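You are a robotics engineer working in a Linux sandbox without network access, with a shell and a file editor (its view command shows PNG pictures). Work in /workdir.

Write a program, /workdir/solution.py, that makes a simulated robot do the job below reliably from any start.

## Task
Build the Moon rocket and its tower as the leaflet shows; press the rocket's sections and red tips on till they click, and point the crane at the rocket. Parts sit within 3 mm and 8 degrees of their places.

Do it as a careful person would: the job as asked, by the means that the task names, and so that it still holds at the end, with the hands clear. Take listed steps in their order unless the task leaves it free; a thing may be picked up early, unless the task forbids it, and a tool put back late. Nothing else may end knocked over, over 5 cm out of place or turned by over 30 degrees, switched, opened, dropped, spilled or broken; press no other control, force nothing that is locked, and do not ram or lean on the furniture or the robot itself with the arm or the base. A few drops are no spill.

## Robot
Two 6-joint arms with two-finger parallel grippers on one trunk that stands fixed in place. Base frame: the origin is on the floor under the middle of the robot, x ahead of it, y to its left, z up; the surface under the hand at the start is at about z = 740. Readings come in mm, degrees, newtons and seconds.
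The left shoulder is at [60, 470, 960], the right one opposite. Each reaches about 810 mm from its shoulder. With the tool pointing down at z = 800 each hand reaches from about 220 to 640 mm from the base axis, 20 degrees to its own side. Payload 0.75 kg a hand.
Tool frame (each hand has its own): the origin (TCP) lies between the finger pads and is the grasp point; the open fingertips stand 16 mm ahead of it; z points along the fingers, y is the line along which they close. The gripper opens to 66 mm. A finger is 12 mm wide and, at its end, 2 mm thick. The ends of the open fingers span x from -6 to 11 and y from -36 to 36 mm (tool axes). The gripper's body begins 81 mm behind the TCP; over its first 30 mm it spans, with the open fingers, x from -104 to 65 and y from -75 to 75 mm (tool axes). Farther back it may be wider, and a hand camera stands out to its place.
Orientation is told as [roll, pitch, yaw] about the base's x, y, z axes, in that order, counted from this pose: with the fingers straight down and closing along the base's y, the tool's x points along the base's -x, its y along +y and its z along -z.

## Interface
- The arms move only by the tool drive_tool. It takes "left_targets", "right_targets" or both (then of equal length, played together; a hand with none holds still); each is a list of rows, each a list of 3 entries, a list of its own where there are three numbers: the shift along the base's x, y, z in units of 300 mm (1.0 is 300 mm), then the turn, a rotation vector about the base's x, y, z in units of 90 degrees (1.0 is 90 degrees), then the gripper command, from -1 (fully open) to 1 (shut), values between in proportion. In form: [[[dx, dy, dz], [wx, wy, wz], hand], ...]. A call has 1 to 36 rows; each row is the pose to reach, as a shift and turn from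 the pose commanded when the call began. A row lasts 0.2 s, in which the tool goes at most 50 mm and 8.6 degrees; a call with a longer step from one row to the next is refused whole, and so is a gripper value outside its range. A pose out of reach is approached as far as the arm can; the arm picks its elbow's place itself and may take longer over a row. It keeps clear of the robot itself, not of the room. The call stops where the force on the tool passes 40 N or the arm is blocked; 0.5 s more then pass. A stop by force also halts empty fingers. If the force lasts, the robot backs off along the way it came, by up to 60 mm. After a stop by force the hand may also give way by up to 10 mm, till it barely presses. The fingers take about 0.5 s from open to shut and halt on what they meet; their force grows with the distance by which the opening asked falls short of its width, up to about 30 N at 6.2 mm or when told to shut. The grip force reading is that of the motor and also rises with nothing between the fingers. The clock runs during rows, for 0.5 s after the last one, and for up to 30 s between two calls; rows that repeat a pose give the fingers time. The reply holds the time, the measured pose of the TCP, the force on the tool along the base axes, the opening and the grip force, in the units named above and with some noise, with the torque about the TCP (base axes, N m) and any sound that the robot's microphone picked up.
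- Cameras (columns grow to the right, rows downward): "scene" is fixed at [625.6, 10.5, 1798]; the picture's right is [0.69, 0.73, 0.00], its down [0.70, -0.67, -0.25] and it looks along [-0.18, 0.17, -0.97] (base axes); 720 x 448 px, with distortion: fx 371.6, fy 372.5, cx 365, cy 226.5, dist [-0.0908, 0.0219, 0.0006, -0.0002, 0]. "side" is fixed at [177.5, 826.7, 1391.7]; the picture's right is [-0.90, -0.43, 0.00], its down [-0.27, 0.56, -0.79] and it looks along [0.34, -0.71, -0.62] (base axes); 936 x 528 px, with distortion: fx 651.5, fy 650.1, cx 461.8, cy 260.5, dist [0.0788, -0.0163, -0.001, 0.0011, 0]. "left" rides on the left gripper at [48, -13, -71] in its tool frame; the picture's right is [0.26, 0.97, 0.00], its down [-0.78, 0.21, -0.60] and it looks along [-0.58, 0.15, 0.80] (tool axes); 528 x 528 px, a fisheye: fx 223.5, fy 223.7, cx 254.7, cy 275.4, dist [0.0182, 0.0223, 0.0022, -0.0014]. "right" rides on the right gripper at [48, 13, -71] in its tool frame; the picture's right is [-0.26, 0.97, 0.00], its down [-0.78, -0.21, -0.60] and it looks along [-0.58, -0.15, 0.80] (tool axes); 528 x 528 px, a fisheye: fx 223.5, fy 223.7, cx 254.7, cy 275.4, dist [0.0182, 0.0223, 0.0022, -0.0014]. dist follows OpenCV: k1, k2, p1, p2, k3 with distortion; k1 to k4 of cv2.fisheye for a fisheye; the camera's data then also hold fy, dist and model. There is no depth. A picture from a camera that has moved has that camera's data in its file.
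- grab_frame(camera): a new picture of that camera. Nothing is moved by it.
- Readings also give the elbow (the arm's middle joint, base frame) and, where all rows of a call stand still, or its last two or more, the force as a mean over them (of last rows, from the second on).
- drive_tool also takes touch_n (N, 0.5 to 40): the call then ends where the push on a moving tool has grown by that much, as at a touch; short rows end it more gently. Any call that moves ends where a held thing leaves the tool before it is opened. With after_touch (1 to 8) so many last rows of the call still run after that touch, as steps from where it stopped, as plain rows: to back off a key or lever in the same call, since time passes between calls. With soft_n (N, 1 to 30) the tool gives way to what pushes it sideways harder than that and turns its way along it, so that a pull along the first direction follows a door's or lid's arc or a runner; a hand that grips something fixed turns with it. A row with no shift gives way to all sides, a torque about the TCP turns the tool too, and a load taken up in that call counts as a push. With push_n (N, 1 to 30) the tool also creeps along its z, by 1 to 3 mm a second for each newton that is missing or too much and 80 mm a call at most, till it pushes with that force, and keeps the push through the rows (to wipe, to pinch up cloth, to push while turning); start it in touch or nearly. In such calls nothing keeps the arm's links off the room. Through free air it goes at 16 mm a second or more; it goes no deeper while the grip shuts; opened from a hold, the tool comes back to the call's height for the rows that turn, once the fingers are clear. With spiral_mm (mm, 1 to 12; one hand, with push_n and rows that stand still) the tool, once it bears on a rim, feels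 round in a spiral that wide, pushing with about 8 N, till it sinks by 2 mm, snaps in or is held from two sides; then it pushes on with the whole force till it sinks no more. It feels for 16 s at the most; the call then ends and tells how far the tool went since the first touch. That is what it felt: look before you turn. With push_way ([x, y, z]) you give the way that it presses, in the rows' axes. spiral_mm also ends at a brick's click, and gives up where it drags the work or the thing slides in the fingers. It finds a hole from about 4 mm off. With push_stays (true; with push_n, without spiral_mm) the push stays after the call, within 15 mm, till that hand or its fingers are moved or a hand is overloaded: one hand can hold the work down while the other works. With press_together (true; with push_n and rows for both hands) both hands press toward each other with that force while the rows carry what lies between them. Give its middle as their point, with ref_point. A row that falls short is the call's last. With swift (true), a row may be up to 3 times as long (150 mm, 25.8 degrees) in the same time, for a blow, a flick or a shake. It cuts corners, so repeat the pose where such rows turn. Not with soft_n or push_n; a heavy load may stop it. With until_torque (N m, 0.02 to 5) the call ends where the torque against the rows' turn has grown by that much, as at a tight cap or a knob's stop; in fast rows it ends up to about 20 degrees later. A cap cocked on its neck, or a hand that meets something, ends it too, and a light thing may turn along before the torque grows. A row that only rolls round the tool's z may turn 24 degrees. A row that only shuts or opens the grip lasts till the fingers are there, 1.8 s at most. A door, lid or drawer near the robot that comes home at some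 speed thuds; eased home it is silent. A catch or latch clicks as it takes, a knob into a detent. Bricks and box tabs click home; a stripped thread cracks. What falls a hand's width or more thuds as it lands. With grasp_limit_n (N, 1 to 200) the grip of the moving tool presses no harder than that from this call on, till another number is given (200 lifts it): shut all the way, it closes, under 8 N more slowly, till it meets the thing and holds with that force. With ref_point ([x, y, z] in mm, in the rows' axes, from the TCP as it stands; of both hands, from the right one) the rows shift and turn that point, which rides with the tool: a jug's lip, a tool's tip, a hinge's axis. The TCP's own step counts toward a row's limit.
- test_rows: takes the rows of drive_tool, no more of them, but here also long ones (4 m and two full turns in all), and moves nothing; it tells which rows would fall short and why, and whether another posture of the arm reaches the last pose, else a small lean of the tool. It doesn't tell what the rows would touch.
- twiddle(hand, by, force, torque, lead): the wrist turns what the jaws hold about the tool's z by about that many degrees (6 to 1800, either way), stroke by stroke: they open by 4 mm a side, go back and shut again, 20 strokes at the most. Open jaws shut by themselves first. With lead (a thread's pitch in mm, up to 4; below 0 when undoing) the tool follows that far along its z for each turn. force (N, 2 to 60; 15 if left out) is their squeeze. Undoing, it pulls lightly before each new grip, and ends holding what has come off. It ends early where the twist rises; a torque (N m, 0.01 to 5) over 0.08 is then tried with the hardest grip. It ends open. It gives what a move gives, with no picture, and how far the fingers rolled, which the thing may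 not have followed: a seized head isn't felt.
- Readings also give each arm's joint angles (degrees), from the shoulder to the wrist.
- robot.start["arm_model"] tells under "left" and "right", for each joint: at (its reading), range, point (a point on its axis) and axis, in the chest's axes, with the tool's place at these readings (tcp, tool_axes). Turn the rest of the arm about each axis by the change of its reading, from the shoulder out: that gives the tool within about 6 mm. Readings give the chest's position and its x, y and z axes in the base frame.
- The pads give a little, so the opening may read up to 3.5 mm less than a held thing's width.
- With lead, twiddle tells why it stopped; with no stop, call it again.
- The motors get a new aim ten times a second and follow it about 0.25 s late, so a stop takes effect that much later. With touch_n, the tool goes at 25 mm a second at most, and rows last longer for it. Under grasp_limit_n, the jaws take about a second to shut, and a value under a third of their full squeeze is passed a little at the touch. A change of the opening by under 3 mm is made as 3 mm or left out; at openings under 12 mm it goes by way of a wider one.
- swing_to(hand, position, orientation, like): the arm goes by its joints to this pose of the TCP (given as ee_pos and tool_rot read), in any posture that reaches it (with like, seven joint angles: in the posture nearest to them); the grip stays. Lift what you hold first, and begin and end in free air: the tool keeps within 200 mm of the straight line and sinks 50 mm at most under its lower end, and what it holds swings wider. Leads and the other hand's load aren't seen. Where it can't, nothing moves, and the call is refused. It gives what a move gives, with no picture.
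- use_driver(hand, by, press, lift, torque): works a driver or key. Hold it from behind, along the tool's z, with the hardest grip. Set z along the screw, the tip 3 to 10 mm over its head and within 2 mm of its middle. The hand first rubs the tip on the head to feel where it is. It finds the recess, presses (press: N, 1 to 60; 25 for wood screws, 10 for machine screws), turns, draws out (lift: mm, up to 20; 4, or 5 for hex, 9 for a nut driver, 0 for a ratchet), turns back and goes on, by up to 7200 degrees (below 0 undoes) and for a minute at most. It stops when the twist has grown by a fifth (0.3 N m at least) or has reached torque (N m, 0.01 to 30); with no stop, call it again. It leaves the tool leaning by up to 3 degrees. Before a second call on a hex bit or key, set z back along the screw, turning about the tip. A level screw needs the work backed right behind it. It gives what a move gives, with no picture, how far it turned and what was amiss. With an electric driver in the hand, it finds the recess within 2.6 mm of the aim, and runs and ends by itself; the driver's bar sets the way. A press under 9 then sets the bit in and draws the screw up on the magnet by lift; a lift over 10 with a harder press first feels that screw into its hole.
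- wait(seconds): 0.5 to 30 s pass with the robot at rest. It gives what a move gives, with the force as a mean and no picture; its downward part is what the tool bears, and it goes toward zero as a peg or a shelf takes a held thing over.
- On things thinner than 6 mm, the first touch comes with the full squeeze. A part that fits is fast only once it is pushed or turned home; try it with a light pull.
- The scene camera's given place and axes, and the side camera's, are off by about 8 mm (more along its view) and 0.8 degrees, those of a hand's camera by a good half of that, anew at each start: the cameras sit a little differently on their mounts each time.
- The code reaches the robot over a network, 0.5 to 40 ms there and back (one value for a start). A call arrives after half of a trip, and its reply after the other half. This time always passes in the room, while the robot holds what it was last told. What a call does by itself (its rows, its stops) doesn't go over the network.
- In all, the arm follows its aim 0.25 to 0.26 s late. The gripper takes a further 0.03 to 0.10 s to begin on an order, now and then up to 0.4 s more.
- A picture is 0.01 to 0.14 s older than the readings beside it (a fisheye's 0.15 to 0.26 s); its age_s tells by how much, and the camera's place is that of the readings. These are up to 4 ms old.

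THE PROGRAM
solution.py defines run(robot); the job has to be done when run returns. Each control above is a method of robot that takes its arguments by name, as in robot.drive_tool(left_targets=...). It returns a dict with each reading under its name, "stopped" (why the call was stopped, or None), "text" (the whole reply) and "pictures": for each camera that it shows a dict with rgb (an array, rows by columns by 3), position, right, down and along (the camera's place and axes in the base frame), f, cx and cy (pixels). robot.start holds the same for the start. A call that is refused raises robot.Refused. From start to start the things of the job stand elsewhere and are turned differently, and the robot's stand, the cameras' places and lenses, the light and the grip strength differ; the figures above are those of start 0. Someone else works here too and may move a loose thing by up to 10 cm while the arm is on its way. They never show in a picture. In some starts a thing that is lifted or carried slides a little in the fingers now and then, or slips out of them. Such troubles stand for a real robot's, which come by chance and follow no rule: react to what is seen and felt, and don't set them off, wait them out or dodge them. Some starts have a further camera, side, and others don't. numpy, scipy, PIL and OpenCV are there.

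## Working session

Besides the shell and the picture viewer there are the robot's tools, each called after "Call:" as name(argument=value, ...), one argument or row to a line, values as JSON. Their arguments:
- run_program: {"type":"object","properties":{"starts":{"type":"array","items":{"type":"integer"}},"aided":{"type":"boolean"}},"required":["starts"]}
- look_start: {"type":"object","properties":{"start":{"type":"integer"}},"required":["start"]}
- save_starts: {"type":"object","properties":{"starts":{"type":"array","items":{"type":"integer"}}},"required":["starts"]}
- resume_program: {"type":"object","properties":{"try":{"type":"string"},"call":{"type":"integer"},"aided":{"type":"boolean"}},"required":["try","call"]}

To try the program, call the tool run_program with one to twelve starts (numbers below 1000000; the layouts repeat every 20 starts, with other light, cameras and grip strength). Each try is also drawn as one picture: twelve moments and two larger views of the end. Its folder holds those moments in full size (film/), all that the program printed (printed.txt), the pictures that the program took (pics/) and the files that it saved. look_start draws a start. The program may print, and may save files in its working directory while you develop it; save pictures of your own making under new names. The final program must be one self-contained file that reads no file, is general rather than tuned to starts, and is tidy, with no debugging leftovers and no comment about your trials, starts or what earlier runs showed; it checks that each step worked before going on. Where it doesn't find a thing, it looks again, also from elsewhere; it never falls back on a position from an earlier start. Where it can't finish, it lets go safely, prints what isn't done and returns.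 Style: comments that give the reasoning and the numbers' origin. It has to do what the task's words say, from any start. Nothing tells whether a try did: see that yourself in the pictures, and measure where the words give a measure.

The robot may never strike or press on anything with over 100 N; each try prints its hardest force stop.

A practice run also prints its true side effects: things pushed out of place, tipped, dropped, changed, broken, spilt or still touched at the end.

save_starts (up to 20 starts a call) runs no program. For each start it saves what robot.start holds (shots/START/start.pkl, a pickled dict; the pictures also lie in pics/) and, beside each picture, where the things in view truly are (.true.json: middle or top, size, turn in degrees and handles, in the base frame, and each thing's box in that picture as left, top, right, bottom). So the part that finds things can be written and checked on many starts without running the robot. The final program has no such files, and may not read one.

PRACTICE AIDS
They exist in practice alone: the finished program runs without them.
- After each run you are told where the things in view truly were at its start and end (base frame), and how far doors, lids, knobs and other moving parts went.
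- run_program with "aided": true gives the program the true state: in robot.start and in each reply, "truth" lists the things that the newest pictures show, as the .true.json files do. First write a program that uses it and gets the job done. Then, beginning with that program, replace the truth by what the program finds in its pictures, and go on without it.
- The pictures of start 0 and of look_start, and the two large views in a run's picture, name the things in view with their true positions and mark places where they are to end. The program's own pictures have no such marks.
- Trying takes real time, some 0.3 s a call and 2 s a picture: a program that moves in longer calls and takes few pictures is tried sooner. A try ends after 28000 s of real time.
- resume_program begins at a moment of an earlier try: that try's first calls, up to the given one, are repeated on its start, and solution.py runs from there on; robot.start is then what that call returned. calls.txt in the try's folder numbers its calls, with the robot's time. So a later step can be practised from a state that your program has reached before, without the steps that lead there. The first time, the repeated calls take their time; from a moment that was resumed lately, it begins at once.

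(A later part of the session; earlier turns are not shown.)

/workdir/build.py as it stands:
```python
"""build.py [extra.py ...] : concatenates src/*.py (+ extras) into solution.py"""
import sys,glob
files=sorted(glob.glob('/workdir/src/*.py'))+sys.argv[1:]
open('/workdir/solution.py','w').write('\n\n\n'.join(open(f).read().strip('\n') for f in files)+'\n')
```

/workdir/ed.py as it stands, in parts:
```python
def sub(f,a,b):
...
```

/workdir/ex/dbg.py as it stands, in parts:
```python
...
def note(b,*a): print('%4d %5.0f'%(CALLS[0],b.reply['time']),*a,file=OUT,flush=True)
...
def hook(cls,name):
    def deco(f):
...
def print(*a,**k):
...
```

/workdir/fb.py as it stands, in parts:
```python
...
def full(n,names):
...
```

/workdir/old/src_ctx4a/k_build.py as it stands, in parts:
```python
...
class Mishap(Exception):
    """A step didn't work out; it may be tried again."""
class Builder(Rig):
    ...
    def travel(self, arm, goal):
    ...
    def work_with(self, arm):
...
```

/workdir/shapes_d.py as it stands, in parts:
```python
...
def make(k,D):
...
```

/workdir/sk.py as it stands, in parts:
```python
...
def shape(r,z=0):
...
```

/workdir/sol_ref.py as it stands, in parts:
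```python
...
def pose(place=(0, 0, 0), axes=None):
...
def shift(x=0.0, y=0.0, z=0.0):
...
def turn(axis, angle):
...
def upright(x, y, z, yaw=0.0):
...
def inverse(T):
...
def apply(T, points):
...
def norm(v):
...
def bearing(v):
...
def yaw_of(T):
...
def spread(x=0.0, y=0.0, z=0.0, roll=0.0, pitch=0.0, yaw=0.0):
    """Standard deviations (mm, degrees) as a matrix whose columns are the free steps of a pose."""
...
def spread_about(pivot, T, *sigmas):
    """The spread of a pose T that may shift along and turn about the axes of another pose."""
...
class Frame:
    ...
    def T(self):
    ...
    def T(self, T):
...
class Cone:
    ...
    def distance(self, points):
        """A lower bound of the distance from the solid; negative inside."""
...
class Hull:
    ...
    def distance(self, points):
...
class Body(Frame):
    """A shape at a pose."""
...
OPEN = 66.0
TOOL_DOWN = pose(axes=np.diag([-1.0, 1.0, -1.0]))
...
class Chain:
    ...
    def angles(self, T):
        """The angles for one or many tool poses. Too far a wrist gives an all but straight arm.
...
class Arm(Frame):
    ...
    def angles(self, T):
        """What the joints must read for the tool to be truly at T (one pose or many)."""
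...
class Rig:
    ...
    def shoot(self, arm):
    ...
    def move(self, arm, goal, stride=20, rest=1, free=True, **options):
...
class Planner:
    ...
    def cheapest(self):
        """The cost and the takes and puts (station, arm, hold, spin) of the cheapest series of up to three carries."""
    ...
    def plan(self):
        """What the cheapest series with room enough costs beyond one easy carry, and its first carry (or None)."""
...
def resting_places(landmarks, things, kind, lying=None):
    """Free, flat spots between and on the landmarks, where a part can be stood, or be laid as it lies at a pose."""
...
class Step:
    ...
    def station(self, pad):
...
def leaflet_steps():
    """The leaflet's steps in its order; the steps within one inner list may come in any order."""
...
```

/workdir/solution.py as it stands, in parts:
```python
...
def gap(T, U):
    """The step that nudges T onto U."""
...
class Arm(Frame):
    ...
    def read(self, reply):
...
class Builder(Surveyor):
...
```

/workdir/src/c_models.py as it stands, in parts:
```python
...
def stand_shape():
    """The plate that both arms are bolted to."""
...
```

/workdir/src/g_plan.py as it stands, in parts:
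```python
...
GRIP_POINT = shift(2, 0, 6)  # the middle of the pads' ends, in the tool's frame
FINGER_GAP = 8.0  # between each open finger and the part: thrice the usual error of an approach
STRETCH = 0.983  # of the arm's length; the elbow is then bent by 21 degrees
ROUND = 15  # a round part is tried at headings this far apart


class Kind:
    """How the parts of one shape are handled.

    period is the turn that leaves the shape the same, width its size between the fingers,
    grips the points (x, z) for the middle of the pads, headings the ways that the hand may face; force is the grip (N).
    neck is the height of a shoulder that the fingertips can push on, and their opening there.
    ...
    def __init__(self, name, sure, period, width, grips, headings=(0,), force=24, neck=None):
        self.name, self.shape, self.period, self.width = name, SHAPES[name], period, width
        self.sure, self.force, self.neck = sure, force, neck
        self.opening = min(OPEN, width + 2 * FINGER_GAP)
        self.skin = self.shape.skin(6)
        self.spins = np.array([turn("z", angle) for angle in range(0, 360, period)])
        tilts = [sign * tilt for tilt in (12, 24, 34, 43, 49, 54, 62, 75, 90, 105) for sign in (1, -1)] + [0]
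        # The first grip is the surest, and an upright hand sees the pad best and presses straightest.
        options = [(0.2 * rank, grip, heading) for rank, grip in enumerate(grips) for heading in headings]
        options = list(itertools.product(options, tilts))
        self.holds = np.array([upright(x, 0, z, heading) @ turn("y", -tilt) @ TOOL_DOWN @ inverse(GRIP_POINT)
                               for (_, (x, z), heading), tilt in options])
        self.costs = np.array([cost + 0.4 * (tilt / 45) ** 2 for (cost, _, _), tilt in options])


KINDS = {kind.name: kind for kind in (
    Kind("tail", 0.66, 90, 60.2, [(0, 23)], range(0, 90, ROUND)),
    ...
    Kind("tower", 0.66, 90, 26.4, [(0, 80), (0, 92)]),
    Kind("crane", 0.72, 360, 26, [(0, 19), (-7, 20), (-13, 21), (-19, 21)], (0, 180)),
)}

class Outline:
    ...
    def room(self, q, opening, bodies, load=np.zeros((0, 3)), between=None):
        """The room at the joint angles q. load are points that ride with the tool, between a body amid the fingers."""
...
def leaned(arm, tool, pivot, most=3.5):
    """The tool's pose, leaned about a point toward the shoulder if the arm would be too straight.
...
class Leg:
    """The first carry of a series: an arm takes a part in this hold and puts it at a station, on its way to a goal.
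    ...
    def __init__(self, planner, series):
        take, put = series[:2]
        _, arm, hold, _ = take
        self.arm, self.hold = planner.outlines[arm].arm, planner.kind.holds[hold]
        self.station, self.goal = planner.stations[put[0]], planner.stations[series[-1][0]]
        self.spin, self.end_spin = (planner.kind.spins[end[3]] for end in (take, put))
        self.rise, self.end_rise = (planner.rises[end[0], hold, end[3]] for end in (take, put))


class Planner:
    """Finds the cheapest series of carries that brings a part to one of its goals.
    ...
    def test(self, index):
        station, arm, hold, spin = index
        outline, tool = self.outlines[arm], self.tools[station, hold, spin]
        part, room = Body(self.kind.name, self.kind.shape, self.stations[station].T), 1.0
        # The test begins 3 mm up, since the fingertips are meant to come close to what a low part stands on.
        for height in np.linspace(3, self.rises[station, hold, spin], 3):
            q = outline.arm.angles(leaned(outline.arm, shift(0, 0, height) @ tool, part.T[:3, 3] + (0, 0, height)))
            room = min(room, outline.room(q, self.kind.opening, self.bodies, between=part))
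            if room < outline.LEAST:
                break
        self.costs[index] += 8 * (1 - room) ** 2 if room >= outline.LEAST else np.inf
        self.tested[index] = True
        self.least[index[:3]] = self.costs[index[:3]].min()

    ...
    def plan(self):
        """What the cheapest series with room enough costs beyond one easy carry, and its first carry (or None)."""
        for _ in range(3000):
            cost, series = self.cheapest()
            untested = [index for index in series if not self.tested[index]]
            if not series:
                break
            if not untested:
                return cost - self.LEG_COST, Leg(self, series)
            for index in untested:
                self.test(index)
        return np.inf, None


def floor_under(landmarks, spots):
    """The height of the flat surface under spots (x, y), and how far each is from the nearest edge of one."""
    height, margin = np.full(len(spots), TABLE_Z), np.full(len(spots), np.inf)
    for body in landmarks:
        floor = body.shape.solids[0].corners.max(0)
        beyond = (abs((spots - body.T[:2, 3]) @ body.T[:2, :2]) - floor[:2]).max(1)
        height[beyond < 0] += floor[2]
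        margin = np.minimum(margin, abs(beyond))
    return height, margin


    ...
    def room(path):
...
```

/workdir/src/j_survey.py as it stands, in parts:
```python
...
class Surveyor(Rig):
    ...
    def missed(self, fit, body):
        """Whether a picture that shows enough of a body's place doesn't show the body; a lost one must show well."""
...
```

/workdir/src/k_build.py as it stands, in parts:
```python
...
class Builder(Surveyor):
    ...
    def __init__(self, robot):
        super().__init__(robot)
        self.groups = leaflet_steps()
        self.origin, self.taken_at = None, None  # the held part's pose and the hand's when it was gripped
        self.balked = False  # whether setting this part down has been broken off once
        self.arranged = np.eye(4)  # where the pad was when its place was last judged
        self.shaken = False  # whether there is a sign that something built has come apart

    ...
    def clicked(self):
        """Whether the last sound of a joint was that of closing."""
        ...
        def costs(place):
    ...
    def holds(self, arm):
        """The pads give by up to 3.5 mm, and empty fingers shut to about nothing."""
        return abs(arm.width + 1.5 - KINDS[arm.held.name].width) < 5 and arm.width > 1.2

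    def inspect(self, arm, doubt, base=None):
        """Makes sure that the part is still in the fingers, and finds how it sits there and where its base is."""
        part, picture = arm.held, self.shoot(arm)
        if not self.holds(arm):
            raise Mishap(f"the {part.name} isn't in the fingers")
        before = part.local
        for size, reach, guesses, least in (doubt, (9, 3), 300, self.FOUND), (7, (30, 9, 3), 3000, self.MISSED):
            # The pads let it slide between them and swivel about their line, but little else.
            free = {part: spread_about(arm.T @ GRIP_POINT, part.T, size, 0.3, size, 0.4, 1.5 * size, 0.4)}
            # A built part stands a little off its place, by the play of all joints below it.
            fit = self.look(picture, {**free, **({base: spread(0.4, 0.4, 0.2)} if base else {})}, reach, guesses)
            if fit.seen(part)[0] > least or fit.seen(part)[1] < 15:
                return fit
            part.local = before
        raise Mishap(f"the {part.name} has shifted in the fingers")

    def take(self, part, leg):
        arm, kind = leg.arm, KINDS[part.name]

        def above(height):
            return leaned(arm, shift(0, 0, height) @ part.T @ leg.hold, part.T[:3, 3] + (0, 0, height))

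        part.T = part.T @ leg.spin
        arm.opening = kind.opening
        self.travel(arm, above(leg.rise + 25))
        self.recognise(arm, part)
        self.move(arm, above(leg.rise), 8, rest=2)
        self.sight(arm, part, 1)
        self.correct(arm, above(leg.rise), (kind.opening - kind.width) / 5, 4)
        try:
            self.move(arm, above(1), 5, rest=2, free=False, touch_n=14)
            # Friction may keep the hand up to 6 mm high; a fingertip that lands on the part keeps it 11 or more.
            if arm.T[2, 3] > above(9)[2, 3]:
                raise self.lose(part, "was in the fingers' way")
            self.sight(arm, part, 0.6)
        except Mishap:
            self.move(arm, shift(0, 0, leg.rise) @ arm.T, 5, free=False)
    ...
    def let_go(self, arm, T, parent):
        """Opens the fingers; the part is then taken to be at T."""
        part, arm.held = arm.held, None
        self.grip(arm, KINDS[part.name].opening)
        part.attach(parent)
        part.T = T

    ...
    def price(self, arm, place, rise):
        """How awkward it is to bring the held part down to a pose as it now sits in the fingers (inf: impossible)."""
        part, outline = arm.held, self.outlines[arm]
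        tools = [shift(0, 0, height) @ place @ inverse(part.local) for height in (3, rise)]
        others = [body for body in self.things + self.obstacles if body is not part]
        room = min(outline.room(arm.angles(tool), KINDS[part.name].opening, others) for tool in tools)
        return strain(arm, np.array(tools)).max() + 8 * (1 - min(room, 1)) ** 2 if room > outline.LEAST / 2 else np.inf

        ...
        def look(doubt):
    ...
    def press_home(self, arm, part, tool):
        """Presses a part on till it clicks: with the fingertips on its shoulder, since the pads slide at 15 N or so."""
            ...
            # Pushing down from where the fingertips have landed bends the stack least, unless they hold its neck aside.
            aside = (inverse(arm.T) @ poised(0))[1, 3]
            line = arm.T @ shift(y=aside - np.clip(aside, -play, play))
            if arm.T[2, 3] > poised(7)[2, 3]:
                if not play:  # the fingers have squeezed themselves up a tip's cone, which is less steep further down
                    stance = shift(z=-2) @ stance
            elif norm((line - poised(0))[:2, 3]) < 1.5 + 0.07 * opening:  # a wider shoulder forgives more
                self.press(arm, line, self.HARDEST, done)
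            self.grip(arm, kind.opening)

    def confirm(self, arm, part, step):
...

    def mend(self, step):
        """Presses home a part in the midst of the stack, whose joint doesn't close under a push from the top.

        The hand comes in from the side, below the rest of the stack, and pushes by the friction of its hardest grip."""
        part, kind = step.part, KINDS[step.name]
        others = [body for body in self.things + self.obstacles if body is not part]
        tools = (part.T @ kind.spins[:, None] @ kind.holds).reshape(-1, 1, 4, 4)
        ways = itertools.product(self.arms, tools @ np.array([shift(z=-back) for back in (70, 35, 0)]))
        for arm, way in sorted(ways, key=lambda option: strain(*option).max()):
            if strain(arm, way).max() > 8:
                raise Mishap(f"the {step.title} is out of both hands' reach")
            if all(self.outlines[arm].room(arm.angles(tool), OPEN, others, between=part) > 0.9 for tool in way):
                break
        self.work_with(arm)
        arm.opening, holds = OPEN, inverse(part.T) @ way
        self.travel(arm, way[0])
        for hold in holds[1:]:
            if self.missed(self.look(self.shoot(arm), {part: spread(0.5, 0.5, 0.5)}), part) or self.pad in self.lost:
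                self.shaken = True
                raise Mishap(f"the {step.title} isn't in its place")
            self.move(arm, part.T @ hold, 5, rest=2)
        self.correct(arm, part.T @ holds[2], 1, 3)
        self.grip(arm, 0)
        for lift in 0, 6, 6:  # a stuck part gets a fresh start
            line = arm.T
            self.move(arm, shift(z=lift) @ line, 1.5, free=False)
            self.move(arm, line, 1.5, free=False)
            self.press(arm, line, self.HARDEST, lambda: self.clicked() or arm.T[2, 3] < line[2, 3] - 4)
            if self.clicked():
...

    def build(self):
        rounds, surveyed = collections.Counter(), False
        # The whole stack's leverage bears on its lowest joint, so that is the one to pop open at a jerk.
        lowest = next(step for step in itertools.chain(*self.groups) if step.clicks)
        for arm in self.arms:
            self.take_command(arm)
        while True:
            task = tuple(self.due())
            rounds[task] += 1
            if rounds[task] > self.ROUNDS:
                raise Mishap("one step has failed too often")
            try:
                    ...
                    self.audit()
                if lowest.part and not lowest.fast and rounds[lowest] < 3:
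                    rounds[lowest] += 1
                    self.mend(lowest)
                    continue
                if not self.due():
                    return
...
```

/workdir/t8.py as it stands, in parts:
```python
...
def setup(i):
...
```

View /workdir/v/a.png

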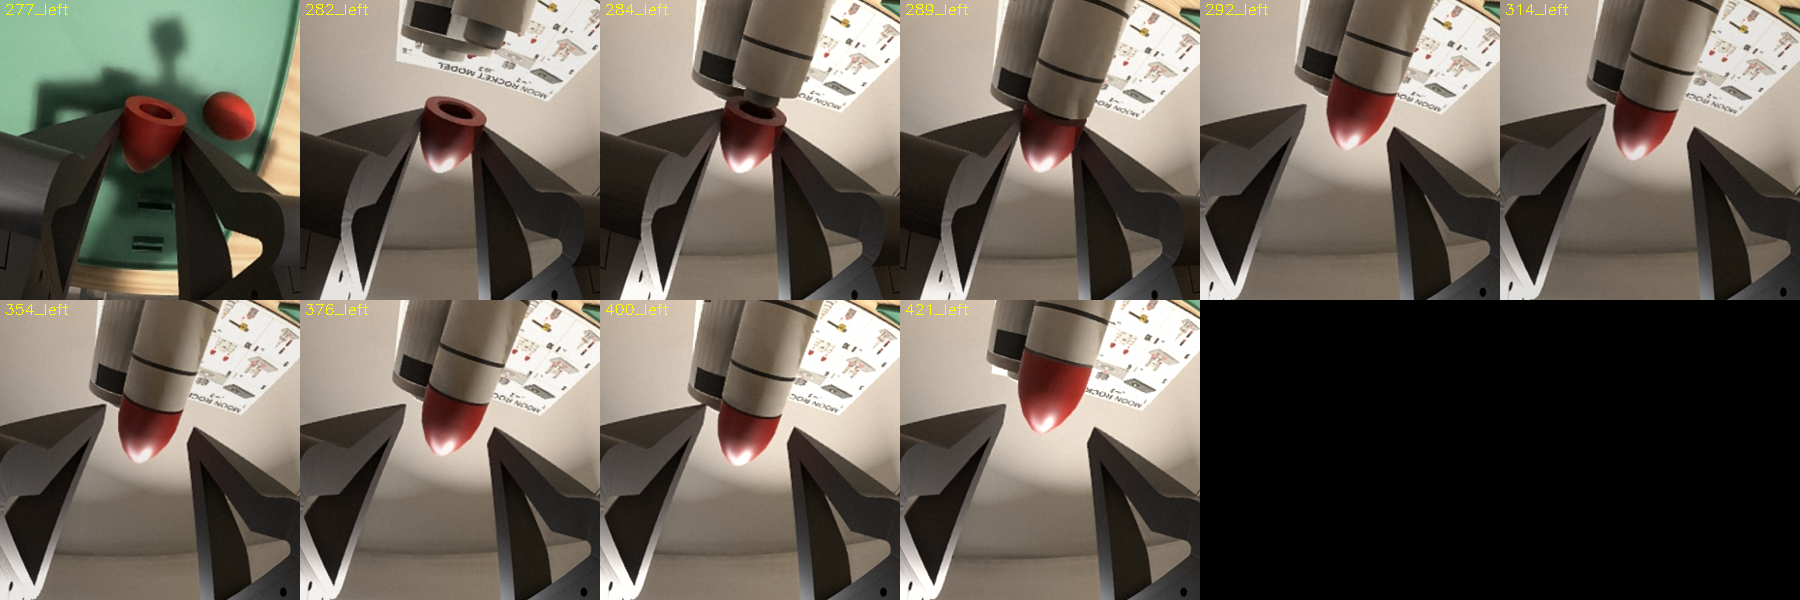

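```bash
cd /workdir && cat ed.py && cat > t9.py <<'E'
from ed import sub
g='src/g_plan.py'; k='src/k_build.py'
sub(g,'''ROUND = 15  # a round part is tried at headings this far apart

''','''ROUND = 15  # a round part is tried at headings this far apart
TILTS = np.array([sign * tilt for tilt in (12, 24, 34, 43, 49, 54, 62, 75, 90, 105) for sign in (1, -1)] + [0])


def opening_for(width):
    return min(OPEN, width + 2 * FINGER_GAP)

''')
sub(g,'''        self.opening = min(OPEN, width + 2 * FINGER_GAP)
''','')
sub(g,'''        tilts = [sign * tilt for tilt in (12, 24, 34, 43, 49, 54, 62, 75, 90, 105) for sign in (1, -1)] + [0]
        # The first grip is the surest, and an upright hand sees the pad best and presses straightest.
        options = [(0.2 * rank, grip, heading) for rank, grip in enumerate(grips) for heading in headings]
        options = list(itertools.product(options, tilts))
        self.holds = np.array([upright(x, 0, z, heading) @ turn("y", -tilt) @ TOOL_DOWN @ inverse(GRIP_POINT)
                               for (_, (x, z), heading), tilt in options])
        self.costs = np.array([cost + 0.4 * (tilt / 45) ** 2 for (cost, _, _), tilt in options])
''','''        self.holds, self.costs, self.widths = np.zeros((0, 4, 4)), np.zeros(0), np.zeros(0)
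        for (rank, (x, z)), heading in itertools.product(enumerate(grips), headings):  # the first grip is the surest
            self.allow(upright(x, 0, z, heading), TILTS, width, 0.2 * rank)

    def allow(self, grip, tilts, width, cost):
        """Adds holds that have the pads' middle at a pose. An upright hand sees the pad best and presses straightest."""
        self.holds = np.r_[self.holds, [grip @ turn("y", -tilt) @ TOOL_DOWN @ inverse(GRIP_POINT) for tilt in tilts]]
        self.costs = np.r_[self.costs, cost + 0.4 * (tilts / 45) ** 2]
        self.widths = np.r_[self.widths, np.full(len(tilts), width)]
''')
sub(g,'''KINDS = {kind.name: kind for kind in (''','''def crane_kind():
    """Held by its sides, the crane needs a hand in line with its jib, which may be out of reach or amid the rocket.

    So it may also be held aslant, from a corner of its weight to the far one of its cab, 4 mm short of the jib."""
    kind = Kind("crane", 0.72, 360, 26, [(0, 19), (-7, 20), (-13, 21), (-19, 21)], (0, 180))
    for side, (heading, sign) in itertools.product((1, -1), ((0, 1), (180, -1))):
        weight, cab = np.array([(-29.9, -8.8 * side), (13, 13 * side)])
        grip = upright(*(weight + cab) / 2, 21, bearing(cab - weight) - 90 * side) @ upright(-4, 0, 0, heading)
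        kind.allow(grip, TILTS[TILTS * sign >= 0], norm(cab - weight), 3)
    return kind


KINDS = {kind.name: kind for kind in (''')
sub(g,'''    Kind("crane", 0.72, 360, 26, [(0, 19), (-7, 20), (-13, 21), (-19, 21)], (0, 180)),
)}''','''    crane_kind(),
)}''')
sub(g,'''        self.arm, self.hold = planner.outlines[arm].arm, planner.kind.holds[hold]
''','''        self.arm, self.hold, self.width = planner.outlines[arm].arm, planner.kind.holds[hold], planner.kind.widths[hold]
''')
sub(g,'''outline.room(q, self.kind.opening, self.bodies, between=part))''','''outline.room(q, opening_for(self.kind.widths[hold]), self.bodies, between=part))''')
sub(g,'''        return np.inf, None


def floor_under''','''        return np.inf, None

    def easiest(self):
        """The cheapest posture with room enough at the part, as a carry that goes nowhere (or None)."""
        while self.costs[0].min() < np.inf:
            index = np.unravel_index(self.costs[0].argmin(), self.costs.shape)
            if self.tested[index]:
                return Leg(self, [index, index])
            self.test(index)
        return None


def floor_under''')

sub(k,'''        self.origin, self.taken_at = None, None  # the held part's pose and the hand's when it was gripped
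''','''        self.origin, self.taken_at = None, None  # the held part's pose and the hand's when it was gripped
        self.width = None  # of that part, between the fingers
''')
sub(k,'''abs(arm.width + 1.5 - KINDS[arm.held.name].width) < 5''','''abs(arm.width + 1.5 - self.width) < 5''')
sub(k,'''            free = {part: spread_about(arm.T @ GRIP_POINT, part.T, size, 0.3, size, 0.4, 1.5 * size, 0.4)}
''','''            free = {part: spread_about(arm.T @ GRIP_POINT, part.T, size, 0.3, size, 0.4, 1.5 * size, 0.4)}
            if self.width != KINDS[part.name].width:  # held by its corners, it isn't squared to the pads
                free[part] = np.c_[free[part], spread(yaw=1.5 * size)]
''')
sub(k,'''        arm.opening = kind.opening
        self.travel(arm, above(leg.rise + 25))''','''        arm.opening, self.width = opening_for(leg.width), leg.width
        self.travel(arm, above(leg.rise + 25))''')
sub(k,'''(kind.opening - kind.width) / 5, 4)''','''(arm.opening - leg.width) / 5, 4)''')
sub(k,'''        self.grip(arm, KINDS[part.name].opening)
''','''        self.grip(arm, opening_for(self.width))
''')
sub(k,'''outline.room(arm.angles(tool), KINDS[part.name].opening, others)''','''outline.room(arm.angles(tool), opening_for(self.width), others)''')
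sub(k,'''            self.grip(arm, kind.opening)
''','''            self.grip(arm, opening_for(kind.width))
''')
sub(k,'''    def mend(self, step):''','''    def press_anew(self, step, chance):
        """Presses on a part that hasn't clicked, now that the hand is free to come in an easier posture.

        It isn't lifted for that: if its click has just gone unheard, all that it stands on would come along."""
        part = step.part
        leg = Planner(list(self.outlines.values()), part, [], [], self.things + self.obstacles, chance).easiest()
        if leg is None:
            raise Mishap(f"the {step.title} is out of both hands' reach")
        arm, hold = leg.arm, leg.spin @ leg.hold

        def above(height):
            return leaned(arm, shift(0, 0, height) @ part.T @ hold, part.T[:3, 3] + (0, 0, height))

        self.work_with(arm)
        arm.opening = opening_for(leg.width)
        self.travel(arm, above(leg.rise + 25))
        for _ in range(2):
            self.check_built(arm, step)
            self.move(arm, above(leg.rise), 6, rest=2)
        self.press_home(arm, part, above(0))
        step.fast, part.local = self.clicked(), step.local
        self.move(arm, above(leg.rise), 5, rest=2)
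        self.check_built(arm, step)

    def check_built(self, arm, step):
        """Makes sure that a built part is in its place, and refines where the hand is beside it."""
        fit = self.look(self.shoot(arm), {step.part: spread(0.5, 0.5, 0.5)})
        if self.missed(fit, step.part) or self.pad in self.lost:
            self.shaken = True
            raise Mishap(f"the {step.title} isn't in its place")

    def mend(self, step):''')
sub(k,'''            if self.missed(self.look(self.shoot(arm), {part: spread(0.5, 0.5, 0.5)}), part) or self.pad in self.lost:
                self.shaken = True
                raise Mishap(f"the {step.title} isn't in its place")
            self.move(arm, part.T @ hold, 5, rest=2)''','''            self.check_built(arm, step)
            self.move(arm, part.T @ hold, 5, rest=2)''')
sub(k,'''    def build(self):
        rounds, surveyed = collections.Counter(), False
        # The whole stack's leverage bears on its lowest joint, so that is the one to pop open at a jerk.
        lowest = next(step for step in itertools.chain(*self.groups) if step.clicks)
''','''    def fasten(self, rounds):
        """Makes a further try at a joint that isn't closed; returns whether there was one left to make."""
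        placed = [step for step in itertools.chain(*self.groups) if step.part]
        for step in (step for step in placed if step.clicks and not step.fast):
            covered = any(other.base is step for other in placed)
            rounds[step, covered] += 1
            if rounds[step, covered] > 3:
                continue
            if covered:
                self.mend(step)
            else:
                self.press_anew(step, rounds[step, covered] - 1)
            return True
        return False

    def build(self):
        rounds, surveyed = collections.Counter(), False
        # The whole stack's leverage bears on its lowest joint, so that is the one to pop open at a jerk.
        lowest = next(step for step in itertools.chain(*self.groups) if step.clicks)
''')
sub(k,'''                if lowest.part and not lowest.fast and rounds[lowest] < 3:
                    rounds[lowest] += 1
                    self.mend(lowest)
                    continue
''','''                if self.fasten(rounds):
                    continue
''')
E
python t9.py && python build.py && python undef.py; grep -n "opening" src/*.py | grep -i "kind"; OMP_NUM_THREADS=1 python t8.py | head -3
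```

```text
def sub(f,a,b):
    s=open('/workdir/'+f).read(); assert s.count(a)==1,(f,a,s.count(a)); open('/workdir/'+f,'w').write(s.replace(a,b))
def between(f,a,b,new):
    """replaces from a up to (not including) b; b=None: to the end"""
    s=open('/workdir/'+f).read(); assert s.count(a)==1,(f,a,s.count(a)); i=s.index(a); j=len(s) if b is None else s.index(b,i+1); open('/workdir/'+f,'w').write(s[:i]+new+s[j:])
undefined []
unused []
self attrs undefined []
long lines []
src/g_plan.py:201:            room = min(room, outline.room(q, opening_for(self.kind.widths[hold]), self.bodies, between=part))
src/k_build.py:323:        height, opening = kind.neck
src/k_build.py:324:        play = max(kind.shape.distance(np.array([(0, opening / 2, height + 3.5)]))[0], 0)
src/k_build.py:341:            self.grip(arm, opening, kind.force)
src/k_build.py:353:            self.grip(arm, opening_for(kind.width))
[array([ 60.1, 469.9, 960. ]), array([  60.1, -470.1,  960. ])] [494.  20.] 128.0
[0.04 0.21 0.25 0.67 0.88 0.12 0.12 0.4  2.42 0.41 0.86 1.06 0.78 0.82 0.91 0.72 0.48 7.83] 6.348308086395264
[0.31 0.27 0.95 2.07 5.69 0.16 0.12 2.12 2.07 0.72 0.9  2.01 1.04 1.03 1.05 0.74 0.59 7.8 ] 6.736542224884033
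```

```bash
cd /workdir && cat > t10.py <<'E'
from t8 import *
def crane_cost(O,pad,trays,parts,obst,detail=False):
    loose=[Body(p.name,p.shape,p.T) for p in parts]; bodies=[pad,*trays,*loose,*obst]
    for group in leaflet_steps():
        for st in group:
            if st.name=='crane':
                goals=[st.station(pad)]; part=loose[0]
                rests=resting_places([pad,*trays],[b for b in bodies if b is not part],KINDS['crane'])
                P=Planner(O,part,goals,rests,bodies); cost,leg=P.plan()
                if leg is None: return 20,''
                c,series=P.cheapest(); k=P.kind
                return cost,' '.join('%s%s%+d(%.1f,%.1f)'%('LR'[a],'c' if k.widths[h]>30 else '',round(bearing([-k.holds[h][2,2],(k.holds[h][:3,2]@np.cross(k.holds[h][:3,1],(0,0,1)))])),P.costs[t],P.costs[u]) for t,u in zip(series[::2],series[1::2]) for _,a,h,_ in [t])
            p=next(p for p in loose if p.name==st.name); p.T=st.station(pad).T; st.part=p; loose.remove(p)
if __name__=='__main__':
  rng=np.random.default_rng(0); obst=[Body("stand", stand_shape(), np.eye(4))]
  for i in map(int,sys.argv[1:]):
    arms,O,pad,trays,parts=setup(i); c,d=crane_cost(O,pad,trays,parts,obst); out=[]
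    while len(out)<8:
        a=rng.uniform(0,6.28); r=rng.uniform(30,100); p=Body('pad',pad.shape,shift(r*np.cos(a),r*np.sin(a))@pad.T@turn('z',rng.uniform(-20,20)))
        skin=apply(p.T,p.shape.skin(10))
        if min(b.distance(skin).min() for b in trays)<3: continue
        cc,dd=crane_cost(O,p,trays,parts,obst); out.append('%.0f%s'%(cc,'c'*('c' in dd)))
    print(i,pad.T[:2,3],'%.0f'%yaw_of(pad.T),'%.1f'%c,d,'|',*out,flush=True)
E
export OMP_NUM_THREADS=1; (python t10.py 0 1 2 3 4 5 6 7 8 9 > o1.txt 2>&1 &) ; python t10.py 10 11 12 13 14 15 16 17 18 19 > o2.txt 2>&1; sleep 15; cat o1.txt o2.txt
```

```text
0 [536. 150.] 18 4.3 R+12(0.0,0.0) L+24(0.1,0.2) | 4 7c 5 4 5 5 6 4
1 [413.  32.] 175 6.3 R-12(0.1,0.1) L+34(0.4,1.8) | 3 5 3 20 7 5 4c 3
2 [420.  47.] 136 3.6 Rc-34(1.7,2.0) | 6 4c 4c 4c 4c 4c 4c 4c
3 [405. -68.] 90 0.1 R+0(0.1,0.0) | 0 0 0 0 0 0 0 0
4 [494.  20.] 128 7.8 R+0(0.1,0.0) Rc+43(2.0,1.8) | 8c 8c 9c 5 8c 18c 8c 8c
5 [413. -48.] -120 1.4 R+34(0.7,0.7) | 1 1 3 7 2 1 8c 1
6 [427.  81.] 11 1.7 R-43(1.0,0.7) | 1 1 2 4 4 1 1 1
7 [478. -27.] -122 5.9 R+43(0.9,5.0) | 8c 2 8c 19c 1 2 8c 7c
8 [533. 130.] -150 8.9 R+0(0.0,0.0) Lc+54(2.3,2.5) | 20 8c 20 6 8c 11c 6 20
9 [405.  41.] -158 7.4 R-12(0.0,0.1) L+43(1.7,1.5) | 6 7 8c 8c 5 5 6 5
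10 [409. 134.] 33 0.9 R+43(0.6,0.3) | 1 0 3 1 0 1 1 0
11 [423.  83.] -16 3.9 Rc+34(2.0,1.9) | 2 4c 4c 4 4c 3c 4c 4c
12 [410. 101.] -172 4.6 R+0(0.0,0.1) L+24(0.1,0.4) | 4 7 5 4 6 9 5 6
13 [447.  63.] -52 4.3 R+0(0.1,0.1) L+24(0.1,0.1) | 4c 4 4 5 4 4 4 4
14 [406. 132.] 77 0.6 R-34(0.2,0.5) | 1 1 1 1 1 1 0 1
15 [395. -44.] 22 0.3 R+0(0.0,0.3) | 0 0 0 0 0 0 0 0
16 [390.  69.] -72 5.1 R-12(0.1,0.1) L+34(0.6,0.4) | 5 4 5 6 6 4 5 5
17 [403. -49.] -29 1.7 R-24(0.2,1.5) | 0 3c 0 2 1 0 3c 1
18 [411.  55.] -166 5.9 R-12(0.1,0.1) L+34(0.6,1.1) | 6 14 5 3 6 8 7 7
19 [425. 113.] -78 4.3 R+0(0.0,0.0) L+24(0.1,0.1) | 4 4 4 4 4 4 4 4
```

```bash
cd /workdir && cat > ex/short.py <<'E'
# test build: fewer parts, corner holds preferred, first press skipped for upright hands
_steps=leaflet_steps
def leaflet_steps():
    return [g for g in _steps() if g[0].name not in('fin','second','third','capsule','escape')]
KINDS['crane'].costs+=8*(KINDS['crane'].widths<30)
Builder.arrange_pad=lambda b: None
@hook(Builder,'press_home')
def _(orig,b,arm,part,tool):
    if sys._getframe(2).f_code.co_name=='mount' and tool[2,2]<-0.6: note(b,' PRESS SKIPPED'); return
    orig(b,arm,part,tool)
hook(Builder,'press_anew')(lambda orig,b,*a: (note(b,' PRESS_ANEW',a[0].title),orig(b,*a))[1])
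@hook(Builder,'inspect')
def _(orig,b,arm,*a):
    L=arm.held.local; P=arm.held
    try: return orig(b,arm,*a)
    finally:
        if P.name=='crane': note(b,'  inspected',P.name,dd(gap(inverse(L),inverse(P.local))))
E
python build.py ex/dbg.py ex/short.py && python -c "import ast;ast.parse(open('solution.py').read())"
```

```text
(no output)
```

Call:
run_program(
  starts=[430001,440004,22,48,27,51],
)

```text
start 430001: the program ran to its end; ended at 709 s after 375 calls; force stops 0; side effects: none; picture: runs/059_start430001/film.png
truly, at the start (base frame, mm): launch pad middle [413.0, 32.0, 758.0], turned 175.0 degrees; tail section middle [392.0, 398.0, 765.0], turned -87.0 degrees; red tail fin middle [284.0, 382.0, 761.0], turned -87.0 degrees; red tail fin middle [289.0, 287.0, 761.0], turned -87.0 degrees; red tail fin middle [326.0, 384.0, 761.0], turned -87.0 degrees; red tail fin middle [331.0, 289.0, 761.0], turned -87.0 degrees; strap-on booster middle [490.0, 328.0, 797.0], turned -87.0 degrees; tower section middle [499.0, -239.0, 800.0], turned -94.0 degrees; strap-on booster middle [493.0, 268.0, 797.0], turned -87.0 degrees; tower section middle [495.0, -299.0, 800.0], turned -94.0 degrees; yellow crane middle [390.0, -240.0, 759.0], turned -50.0 degrees; first stage middle [484.0, 403.0, 788.0], turned -87.0 degrees; black interstage ring middle [318.0, -149.0, 756.0], turned -94.0 degrees; second stage middle [502.0, -162.0, 776.0], turned -94.0 degrees; third stage middle [410.0, -148.0, 767.0], turned -94.0 degrees; silver capsule middle [313.0, -223.0, 761.0], turned -94.0 degrees
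truly, at the end (base frame, mm): launch pad middle [413.0, 32.0, 758.0], turned 175.0 degrees; tail section middle [373.0, 36.0, 783.0], turned -140.0 degrees; red tail fin middle [284.0, 382.0, 761.0], turned -87.0 degrees; red tail fin middle [289.0, 287.0, 761.0], turned -87.0 degrees; red tail fin middle [326.0, 384.0, 761.0], turned -87.0 degrees; red tail fin middle [331.0, 289.0, 761.0], turned -87.0 degrees; strap-on booster middle [417.0, 32.0, 815.0], turned -76.0 degrees; tower section middle [487.0, 26.0, 918.0], turned -95.0 degrees; strap-on booster middle [328.0, 39.0, 815.0], turned -62.0 degrees; tower section middle [487.0, 26.0, 818.0], turned -95.0 degrees; yellow crane middle [462.0, 28.0, 977.0], turned 175.0 degrees; first stage middle [373.0, 36.0, 841.0], turned -130.0 degrees; black interstage ring middle [373.0, 36.0, 889.0], turned 53.0 degrees; second stage middle [502.0, -162.0, 776.0], turned -94.0 degrees; third stage middle [410.0, -148.0, 767.0], turned -94.0 degrees; silver capsule middle [313.0, -223.0, 761.0], turned -94.0 degrees
Trying again: the tail isn't where it was.
The rocket and its tower are built.

start 440004: the program ran to its end; ended at 925 s after 507 calls; force stops 0; side effects: none; picture: runs/059_start440004/film.png
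truly, at the start (base frame, mm): launch pad middle [494.0, 20.0, 758.0], turned 128.0 degrees; tail section middle [540.0, 345.0, 765.0], turned -90.0 degrees; red tail fin middle [432.0, 334.0, 761.0], turned -90.0 degrees; red tail fin middle [432.0, 239.0, 761.0], turned -90.0 degrees; red tail fin middle [474.0, 334.0, 761.0], turned -90.0 degrees; red tail fin middle [474.0, 239.0, 761.0], turned -90.0 degrees; strap-on booster middle [635.0, 270.0, 797.0], turned -90.0 degrees; tower section middle [677.0, -278.0, 800.0], turned -88.0 degrees; strap-on booster middle [635.0, 210.0, 797.0], turned -90.0 degrees; tower section middle [678.0, -338.0, 800.0], turned -88.0 degrees; yellow crane middle [577.0, -303.0, 759.0], turned -88.0 degrees; first stage middle [632.0, 345.0, 788.0], turned -90.0 degrees; black interstage ring middle [488.0, -206.0, 756.0], turned -88.0 degrees; second stage middle [672.0, -201.0, 776.0], turned -88.0 degrees; third stage middle [579.0, -196.0, 767.0], turned -88.0 degrees; silver capsule middle [490.0, -280.0, 761.0], turned -88.0 degrees
truly, at the end (base frame, mm): launch pad middle [494.0, 20.0, 758.0], turned 128.0 degrees; tail section middle [469.0, 52.0, 783.0], turned -98.0 degrees; red tail fin middle [430.0, 333.0, 761.0], turned -90.0 degrees; red tail fin middle [429.0, 238.0, 761.0], turned -90.0 degrees; red tail fin middle [472.0, 333.0, 761.0], turned -90.0 degrees; red tail fin middle [471.0, 238.0, 761.0], turned -90.0 degrees; strap-on booster middle [497.0, 16.0, 815.0], turned -124.0 degrees; tower section middle [540.0, -39.0, 918.0], turned -52.0 degrees; strap-on booster middle [443.0, 87.0, 815.0], turned -112.0 degrees; tower section middle [540.0, -40.0, 818.0], turned -52.0 degrees; yellow crane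 middle [525.0, -20.0, 977.0], turned 127.0 degrees; first stage middle [469.0, 52.0, 841.0], turned 34.0 degrees; black interstage ring middle [469.0, 52.0, 889.0], turned 64.0 degrees; second stage middle [676.0, -203.0, 776.0], turned -88.0 degrees; third stage middle [584.0, -198.0, 767.0], turned -89.0 degrees; silver capsule middle [495.0, -283.0, 761.0], turned -89.0 degrees
Trying again: the first stage isn't in its place.
Trying again: the first stage isn't in its place any more.
Trying again: the tip sits too far askew in the fingers.
Trying again: the booster isn't in its place.
The rocket and its tower are built.

start 22: the program ran to its end; ended at 619 s after 341 calls; force stops 0; side effects: none; picture: runs/059_start22/film.png
truly, at the start (base frame, mm): launch pad middle [420.0, 47.0, 758.0], turned 136.0 degrees; tail section middle [390.0, 395.0, 765.0], turned -93.0 degrees; red tail fin middle [282.0, 389.0, 761.0], turned -93.0 degrees; red tail fin middle [277.0, 294.0, 761.0], turned -93.0 degrees; red tail fin middle [324.0, 387.0, 761.0], turned -93.0 degrees; red tail fin middle [319.0, 292.0, 761.0], turned -93.0 degrees; strap-on booster middle [482.0, 316.0, 797.0], turned -93.0 degrees; tower section middle [485.0, -230.0, 800.0], turned -90.0 degrees; strap-on booster middle [479.0, 256.0, 797.0], turned -93.0 degrees; tower section middle [485.0, -290.0, 800.0], turned -90.0 degrees; yellow crane middle [395.0, -282.0, 759.0], turned -38.0 degrees; first stage middle [482.0, 391.0, 788.0], turned -93.0 degrees; black interstage ring middle [298.0, -153.0, 756.0], turned -90.0 degrees; second stage middle [482.0, -153.0, 776.0], turned -90.0 degrees; third stage middle [390.0, -145.0, 767.0], turned -90.0 degrees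; silver capsule middle [298.0, -227.0, 761.0], turned -90.0 degrees
truly, at the end (base frame, mm): launch pad middle [420.0, 47.0, 758.0], turned 136.0 degrees; tail section middle [391.0, 75.0, 783.0], turned -179.0 degrees; red tail fin middle [282.0, 389.0, 761.0], turned -93.0 degrees; red tail fin middle [277.0, 294.0, 761.0], turned -93.0 degrees; red tail fin middle [324.0, 387.0, 761.0], turned -93.0 degrees; red tail fin middle [319.0, 292.0, 761.0], turned -93.0 degrees; strap-on booster middle [359.0, 106.0, 815.0], turned -116.0 degrees; tower section middle [474.0, -5.0, 818.0], turned -44.0 degrees; strap-on booster middle [423.0, 44.0, 815.0], turned -117.0 degrees; tower section middle [474.0, -5.0, 918.0], turned 46.0 degrees; yellow crane middle [456.0, 12.0, 977.0], turned 136.0 degrees; first stage middle [391.0, 75.0, 841.0], turned -91.0 degrees; black interstage ring middle [391.0, 75.0, 889.0], turned -81.0 degrees; second stage middle [482.0, -153.0, 776.0], turned -90.0 degrees; third stage middle [390.0, -145.0, 767.0], turned -90.0 degrees; silver capsule middle [298.0, -227.0, 761.0], turned -90.0 degrees
Trying again: the tail isn't where it was.
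The rocket and its tower are built.

start 48: the program ran to its end; ended at 968 s after 454 calls; force stops 0; side effects: none; picture: runs/059_start48/film.png
truly, at the start (base frame, mm): launch pad middle [533.0, 130.0, 758.0], turned -150.0 degrees; tail section middle [549.0, 454.0, 765.0], turned -143.0 degrees; red tail fin middle [432.0, 434.0, 761.0], turned -90.0 degrees; red tail fin middle [432.0, 339.0, 761.0], turned -90.0 degrees; red tail fin middle [474.0, 434.0, 761.0], turned -90.0 degrees; red tail fin middle [474.0, 339.0, 761.0], turned -90.0 degrees; strap-on booster middle [635.0, 370.0, 797.0], turned -90.0 degrees; tower section middle [635.0, -180.0, 800.0], turned -90.0 degrees; strap-on booster middle [635.0, 310.0, 797.0], turned -90.0 degrees; tower section middle [635.0, -240.0, 800.0], turned -90.0 degrees; yellow crane middle [535.0, -203.0, 759.0], turned -90.0 degrees; first stage middle [632.0, 445.0, 788.0], turned -90.0 degrees; black interstage ring middle [448.0, -103.0, 756.0], turned -90.0 degrees; second stage middle [632.0, -103.0, 776.0], turned -90.0 degrees; third stage middle [540.0, -95.0, 767.0], turned -90.0 degrees; silver capsule middle [448.0, -177.0, 761.0], turned -90.0 degrees
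truly, at the end (base frame, mm): launch pad middle [533.0, 130.0, 758.0], turned -150.0 degrees; tail section middle [499.0, 109.0, 783.0], turned 165.0 degrees; red tail fin middle [432.0, 434.0, 761.0], turned -90.0 degrees; red tail fin middle [432.0, 339.0, 761.0], turned -90.0 degrees; red tail fin middle [474.0, 434.0, 761.0], turned -90.0 degrees; red tail fin middle [474.0, 339.0, 761.0], turned -90.0 degrees; strap-on booster middle [460.0, 87.0, 815.0], turned -58.0 degrees; tower section middle [598.0, 168.0, 918.0], turned 31.0 degrees; strap-on booster middle [537.0, 132.0, 815.0], turned -43.0 degrees; tower section middle [598.0, 167.0, 818.0], turned -60.0 degrees; yellow crane middle [535.0, -202.0, 759.0], turned -90.0 degrees; first stage middle [499.0, 109.0, 841.0], turned -136.0 degrees; black interstage ring middle [499.0, 109.0, 889.0], turned -33.0 degrees; second stage middle [632.0, -103.0, 776.0], turned -90.0 degrees; third stage middle [540.0, -95.0, 767.0], turned -90.0 degrees; silver capsule middle [448.0, -177.0, 761.0], turned -90.0 degrees
Trying again: the crane can't be brought to its place by either hand.
Trying again: the crane can't be brought to its place by either hand.
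Trying again: the crane can't be brought to its place by either hand.
Trying again: the crane can't be brought to its place by either hand.
Trying again: the crane can't be brought to its place by either hand.
Trying again: the crane can't be brought to its place by either hand.
Trying again: the crane can't be brought to its place by either hand.
Trying again: the crane can't be brought to its place by either hand.
Trying again: the crane can't be brought to its place by either hand.
Trying again: the crane can't be brought to its place by either hand.
Trying again: the crane can't be brought to its place by either hand.
Trying again: the crane can't be brought to its place by either hand.
Giving up: one step has failed too often.
Not done: crane

start 27: the program ran to its end; ended at 771 s after 406 calls; force stops 0; side effects: none; picture: runs/059_start27/film.png
truly, at the start (base frame, mm): launch pad middle [478.0, -27.0, 758.0], turned -122.0 degrees; tail section middle [440.0, 295.0, 765.0], turned -90.0 degrees; red tail fin middle [332.0, 284.0, 761.0], turned -90.0 degrees; red tail fin middle [332.0, 189.0, 761.0], turned -90.0 degrees; red tail fin middle [374.0, 284.0, 761.0], turned -90.0 degrees; red tail fin middle [374.0, 189.0, 761.0], turned -90.0 degrees; strap-on booster middle [535.0, 220.0, 797.0], turned -90.0 degrees; tower section middle [542.0, -336.0, 800.0], turned -96.0 degrees; strap-on booster middle [535.0, 160.0, 797.0], turned -90.0 degrees; tower section middle [536.0, -396.0, 800.0], turned -96.0 degrees; yellow crane middle [440.0, -348.0, 759.0], turned -96.0 degrees; first stage middle [532.0, 295.0, 788.0], turned -90.0 degrees; black interstage ring middle [363.0, -240.0, 756.0], turned -96.0 degrees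; second stage middle [546.0, -259.0, 776.0], turned -96.0 degrees; third stage middle [456.0, -242.0, 767.0], turned -96.0 degrees; silver capsule middle [356.0, -314.0, 761.0], turned -96.0 degrees
truly, at the end (base frame, mm): launch pad middle [478.0, -27.0, 758.0], turned -122.0 degrees; tail section middle [457.0, -60.0, 783.0], turned -167.0 degrees; red tail fin middle [332.0, 284.0, 761.0], turned -90.0 degrees; red tail fin middle [332.0, 189.0, 761.0], turned -90.0 degrees; red tail fin middle [374.0, 284.0, 761.0], turned -90.0 degrees; red tail fin middle [374.0, 189.0, 761.0], turned -90.0 degrees; strap-on booster middle [433.0, -98.0, 815.0], turned -129.0 degrees; tower section middle [517.0, 37.0, 918.0], turned -121.0 degrees; strap-on booster middle [480.0, -23.0, 815.0], turned 179.0 degrees; tower section middle [518.0, 37.0, 818.0], turned -32.0 degrees; yellow crane middle [504.0, 16.0, 977.0], turned -122.0 degrees; first stage middle [457.0, -60.0, 841.0], turned -32.0 degrees; black interstage ring middle [457.0, -60.0, 889.0], turned -142.0 degrees; second stage middle [546.0, -259.0, 776.0], turned -96.0 degrees; third stage middle [456.0, -242.0, 767.0], turned -96.0 degrees; silver capsule middle [356.0, -314.0, 761.0], turned -96.0 degrees
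The rocket and its tower are built.

start 51: the program ran to its end; ended at 682 s after 360 calls; force stops 0; side effects: none; picture: runs/059_start51/film.png
truly, at the start (base frame, mm): launch pad middle [423.0, 83.0, 758.0], turned -16.0 degrees; tail section middle [440.0, 395.0, 765.0], turned -90.0 degrees; red tail fin middle [332.0, 384.0, 761.0], turned -90.0 degrees; red tail fin middle [332.0, 289.0, 761.0], turned -90.0 degrees; red tail fin middle [374.0, 384.0, 761.0], turned -90.0 degrees; red tail fin middle [374.0, 289.0, 761.0], turned -90.0 degrees; strap-on booster middle [535.0, 320.0, 797.0], turned -90.0 degrees; tower section middle [541.0, -232.0, 800.0], turned -86.0 degrees; strap-on booster middle [535.0, 260.0, 797.0], turned -90.0 degrees; tower section middle [545.0, -292.0, 800.0], turned -86.0 degrees; yellow crane middle [462.0, -242.0, 759.0], turned -86.0 degrees; first stage middle [532.0, 395.0, 788.0], turned -90.0 degrees; black interstage ring middle [348.0, -170.0, 756.0], turned -86.0 degrees; second stage middle [532.0, -156.0, 776.0], turned -86.0 degrees; third stage middle [440.0, -155.0, 767.0], turned -86.0 degrees; silver capsule middle [354.0, -243.0, 761.0], turned -86.0 degrees
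truly, at the end (base frame, mm): launch pad middle [423.0, 83.0, 758.0], turned -16.0 degrees; tail section middle [461.0, 72.0, 783.0], turned -61.0 degrees; red tail fin middle [332.0, 384.0, 761.0], turned -90.0 degrees; red tail fin middle [332.0, 289.0, 761.0], turned -90.0 degrees; red tail fin middle [374.0, 384.0, 761.0], turned -90.0 degrees; red tail fin middle [374.0, 289.0, 761.0], turned -90.0 degrees; strap-on booster middle [419.0, 85.0, 815.0], turned -90.0 degrees; tower section middle [351.0, 104.0, 818.0], turned -16.0 degrees; strap-on booster middle [505.0, 60.0, 815.0], turned -71.0 degrees; tower section middle [351.0, 104.0, 918.0], turned -106.0 degrees; yellow crane middle [375.0, 98.0, 977.0], turned -15.0 degrees; first stage middle [461.0, 72.0, 841.0], turned -123.0 degrees; black interstage ring middle [461.0, 72.0, 889.0], turned 16.0 degrees; second stage middle [532.0, -156.0, 776.0], turned -86.0 degrees; third stage middle [440.0, -155.0, 767.0], turned -86.0 degrees; silver capsule middle [354.0, -243.0, 761.0], turned -86.0 degrees
The rocket and its tower are built.
```

```bash
cd /workdir; python build.py; for s in 430001 440004 22 27 51; do echo == $s; awk '/TAKE crane/{p=1} p' runs/059_start$s/log.txt | grep -v "audit\|travel\|bear" | cut -c1-210 | awk '/AUDIT/{exit} 1' | grep "TAKE\|grip\|inspected\|stir\|MISHAP\|!!\|CONFIRM\|SET_DOWN\|MOUNT"; done
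```

```text
== 430001
 344   633 TAKE crane [ 378. -225.  744.] lean 0 right tilt 54 grip [ 0.  0. 19.] to crane
 353   654   grip 0 -> 25.4 22.0 [-0.8  0.7  0.6]
 355   656   inspected crane [ 2.8 -0.1 -1.4 -0.2  0.5 -0. ]
 355   656  MOUNT
 358   670   inspected crane [-0.  -0.1 -0.   0.1 -0.   0. ]
 360   672   inspected crane [ 0.1 -0.1  0.1  0.1  0.   0. ]
 365   677   inspected crane [-0.1 -0.   0.2  0.2  0.3  0.1]
 366   679   grip 42.0 -> 42.2 0.0 [-0.   0.1  0.8]
 367   681  CONFIRM
== 440004
 456   817 TAKE crane [ 578. -280.  744.] lean 0 right tilt 0 grip [-10.3  -5.7  21. ] to [ 423. -142.  740.]
 463   830   grip 0 -> 47.1 22.2 [ 0.5 -0.8 -0.2]
 465   832   inspected crane [-0.3 -0.8  0.4  0.5 -0.1  0.5]
 465   832  SET_DOWN
 468   841   inspected crane [-0.2 -0.4 -0.3  0.7  0.   0. ]
 472   847   grip 64.121201148766 -> 64.2 0.1 [-1.3  1.4 -0.1]
 474   849 TAKE crane [ 425. -141.  740.] lean 0 right tilt 43 grip [-10.3   5.7  21. ] to crane
 484   870   grip 0 -> 47.1 21.8 [-1.3 -0.8  1. ]
 486   872   inspected crane [-0.8  1.2 -1.2  0.6 -0.7  1.4]
 486   872  MOUNT
 489   886   inspected crane [ 0.2 -0.1  0.   0.2  0.3 -0.1]
 491   888   inspected crane [ 0.  -0.1  0.   0.1  0.   0.1]
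 498   896   inspected crane [ 0.  -0.1 -0.  -0.  -0.2  0.1]
 499   897   grip 64.121201148766 -> 64.2 0.1 [-0.9 -0.3 -0.7]
 500   899  CONFIRM
== 22
 312   550 TAKE crane [ 381. -262.  744.] lean 0 right tilt -34 grip [-10.3   5.7  21. ] to crane
 319   564   grip 0 -> 46.8 24.1 [-1.  -0.8 -0.2]
 321   566   inspected crane [-0.8  0.8  0.2  0.3  0.1  0.5]
 321   566  MOUNT
 324   579   inspected crane [-0.5 -2.   0.5 -0.7 -0.2  8.4]
 326   582   inspected crane [ 0.   0.   0.1 -0.1  0.1 -0. ]
 332   590   inspected crane [ 0.1 -0.1 -0.6 -0.7 -0.3  0.1]
 333   592   grip 64.121201148766 -> 64.5 0.0 [-0.  -1.3 -1. ]
 334   594  CONFIRM
== 27
 380   719 TAKE crane [ 436. -321.  744.] lean 0 right tilt 49 grip [ 0.  0. 19.] to crane
 387   734   grip 0 -> 25.2 20.0 [ 0.5 -1.6 -0.8]
 389   736   inspected crane [-1.1 -0.1 -0.  -0.  -0.3  0.1]
 389   736  MOUNT
 391   744   inspected crane [ 0.   0.1 -0.  -0.1 -0.  -0.1]
 393   746   inspected crane [-0.2  0.   0.  -0.2  0.  -0. ]
 398   751   inspected crane [-0.5  0.2 -0.1 -0.  -0.1 -0.1]
 399   752   grip 42.0 -> 42.2 0.0 [-0.1 -0.5 -2.8]
 400   754  CONFIRM
== 51
 315   586 TAKE crane [ 456. -220.  744.] lean 0 right tilt 0 grip [-10.3  -5.7  21. ] to [314. -56. 740.]
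 323   602   grip 0 -> 47.1 20.0 [0.1 0.  0. ]
 325   604   inspected crane [-0.4 -0.4 -0.   0.5 -0.3 -0.8]
 325   604  SET_DOWN
 327   612   inspected crane [-0.1 -0.2  0.1  0.1  0.   0.4]
 330   618   grip 64.121201148766 -> 64.2 0.0 [ 0.8  0.1 -1. ]
 334   630 TAKE crane [315. -55. 740.] lean 0 left tilt 12 grip [-10.3   5.7  21. ] to crane
 343   648   grip 0 -> 47.1 21.7 [ 0.2 -0.5  0.3]
 345   650   inspected crane [-0.5  1.  -0.1 -0.8 -0.5  0.5]
 345   650  MOUNT
 347   657   inspected crane [-0.1  0.2  0.2 -0.2 -0.1 -0.1]
 349   659   inspected crane [ 0.1 -0.  -0.  -0.1 -0.1 -0.1]
 352   663   inspected crane [ 0.  -0.1 -0.   0.1  0.2  0. ]
 353   665   grip 64.121201148766 -> 64.2 0.1 [ 0.5  0.2 -2.5]
 354   667  CONFIRM
```

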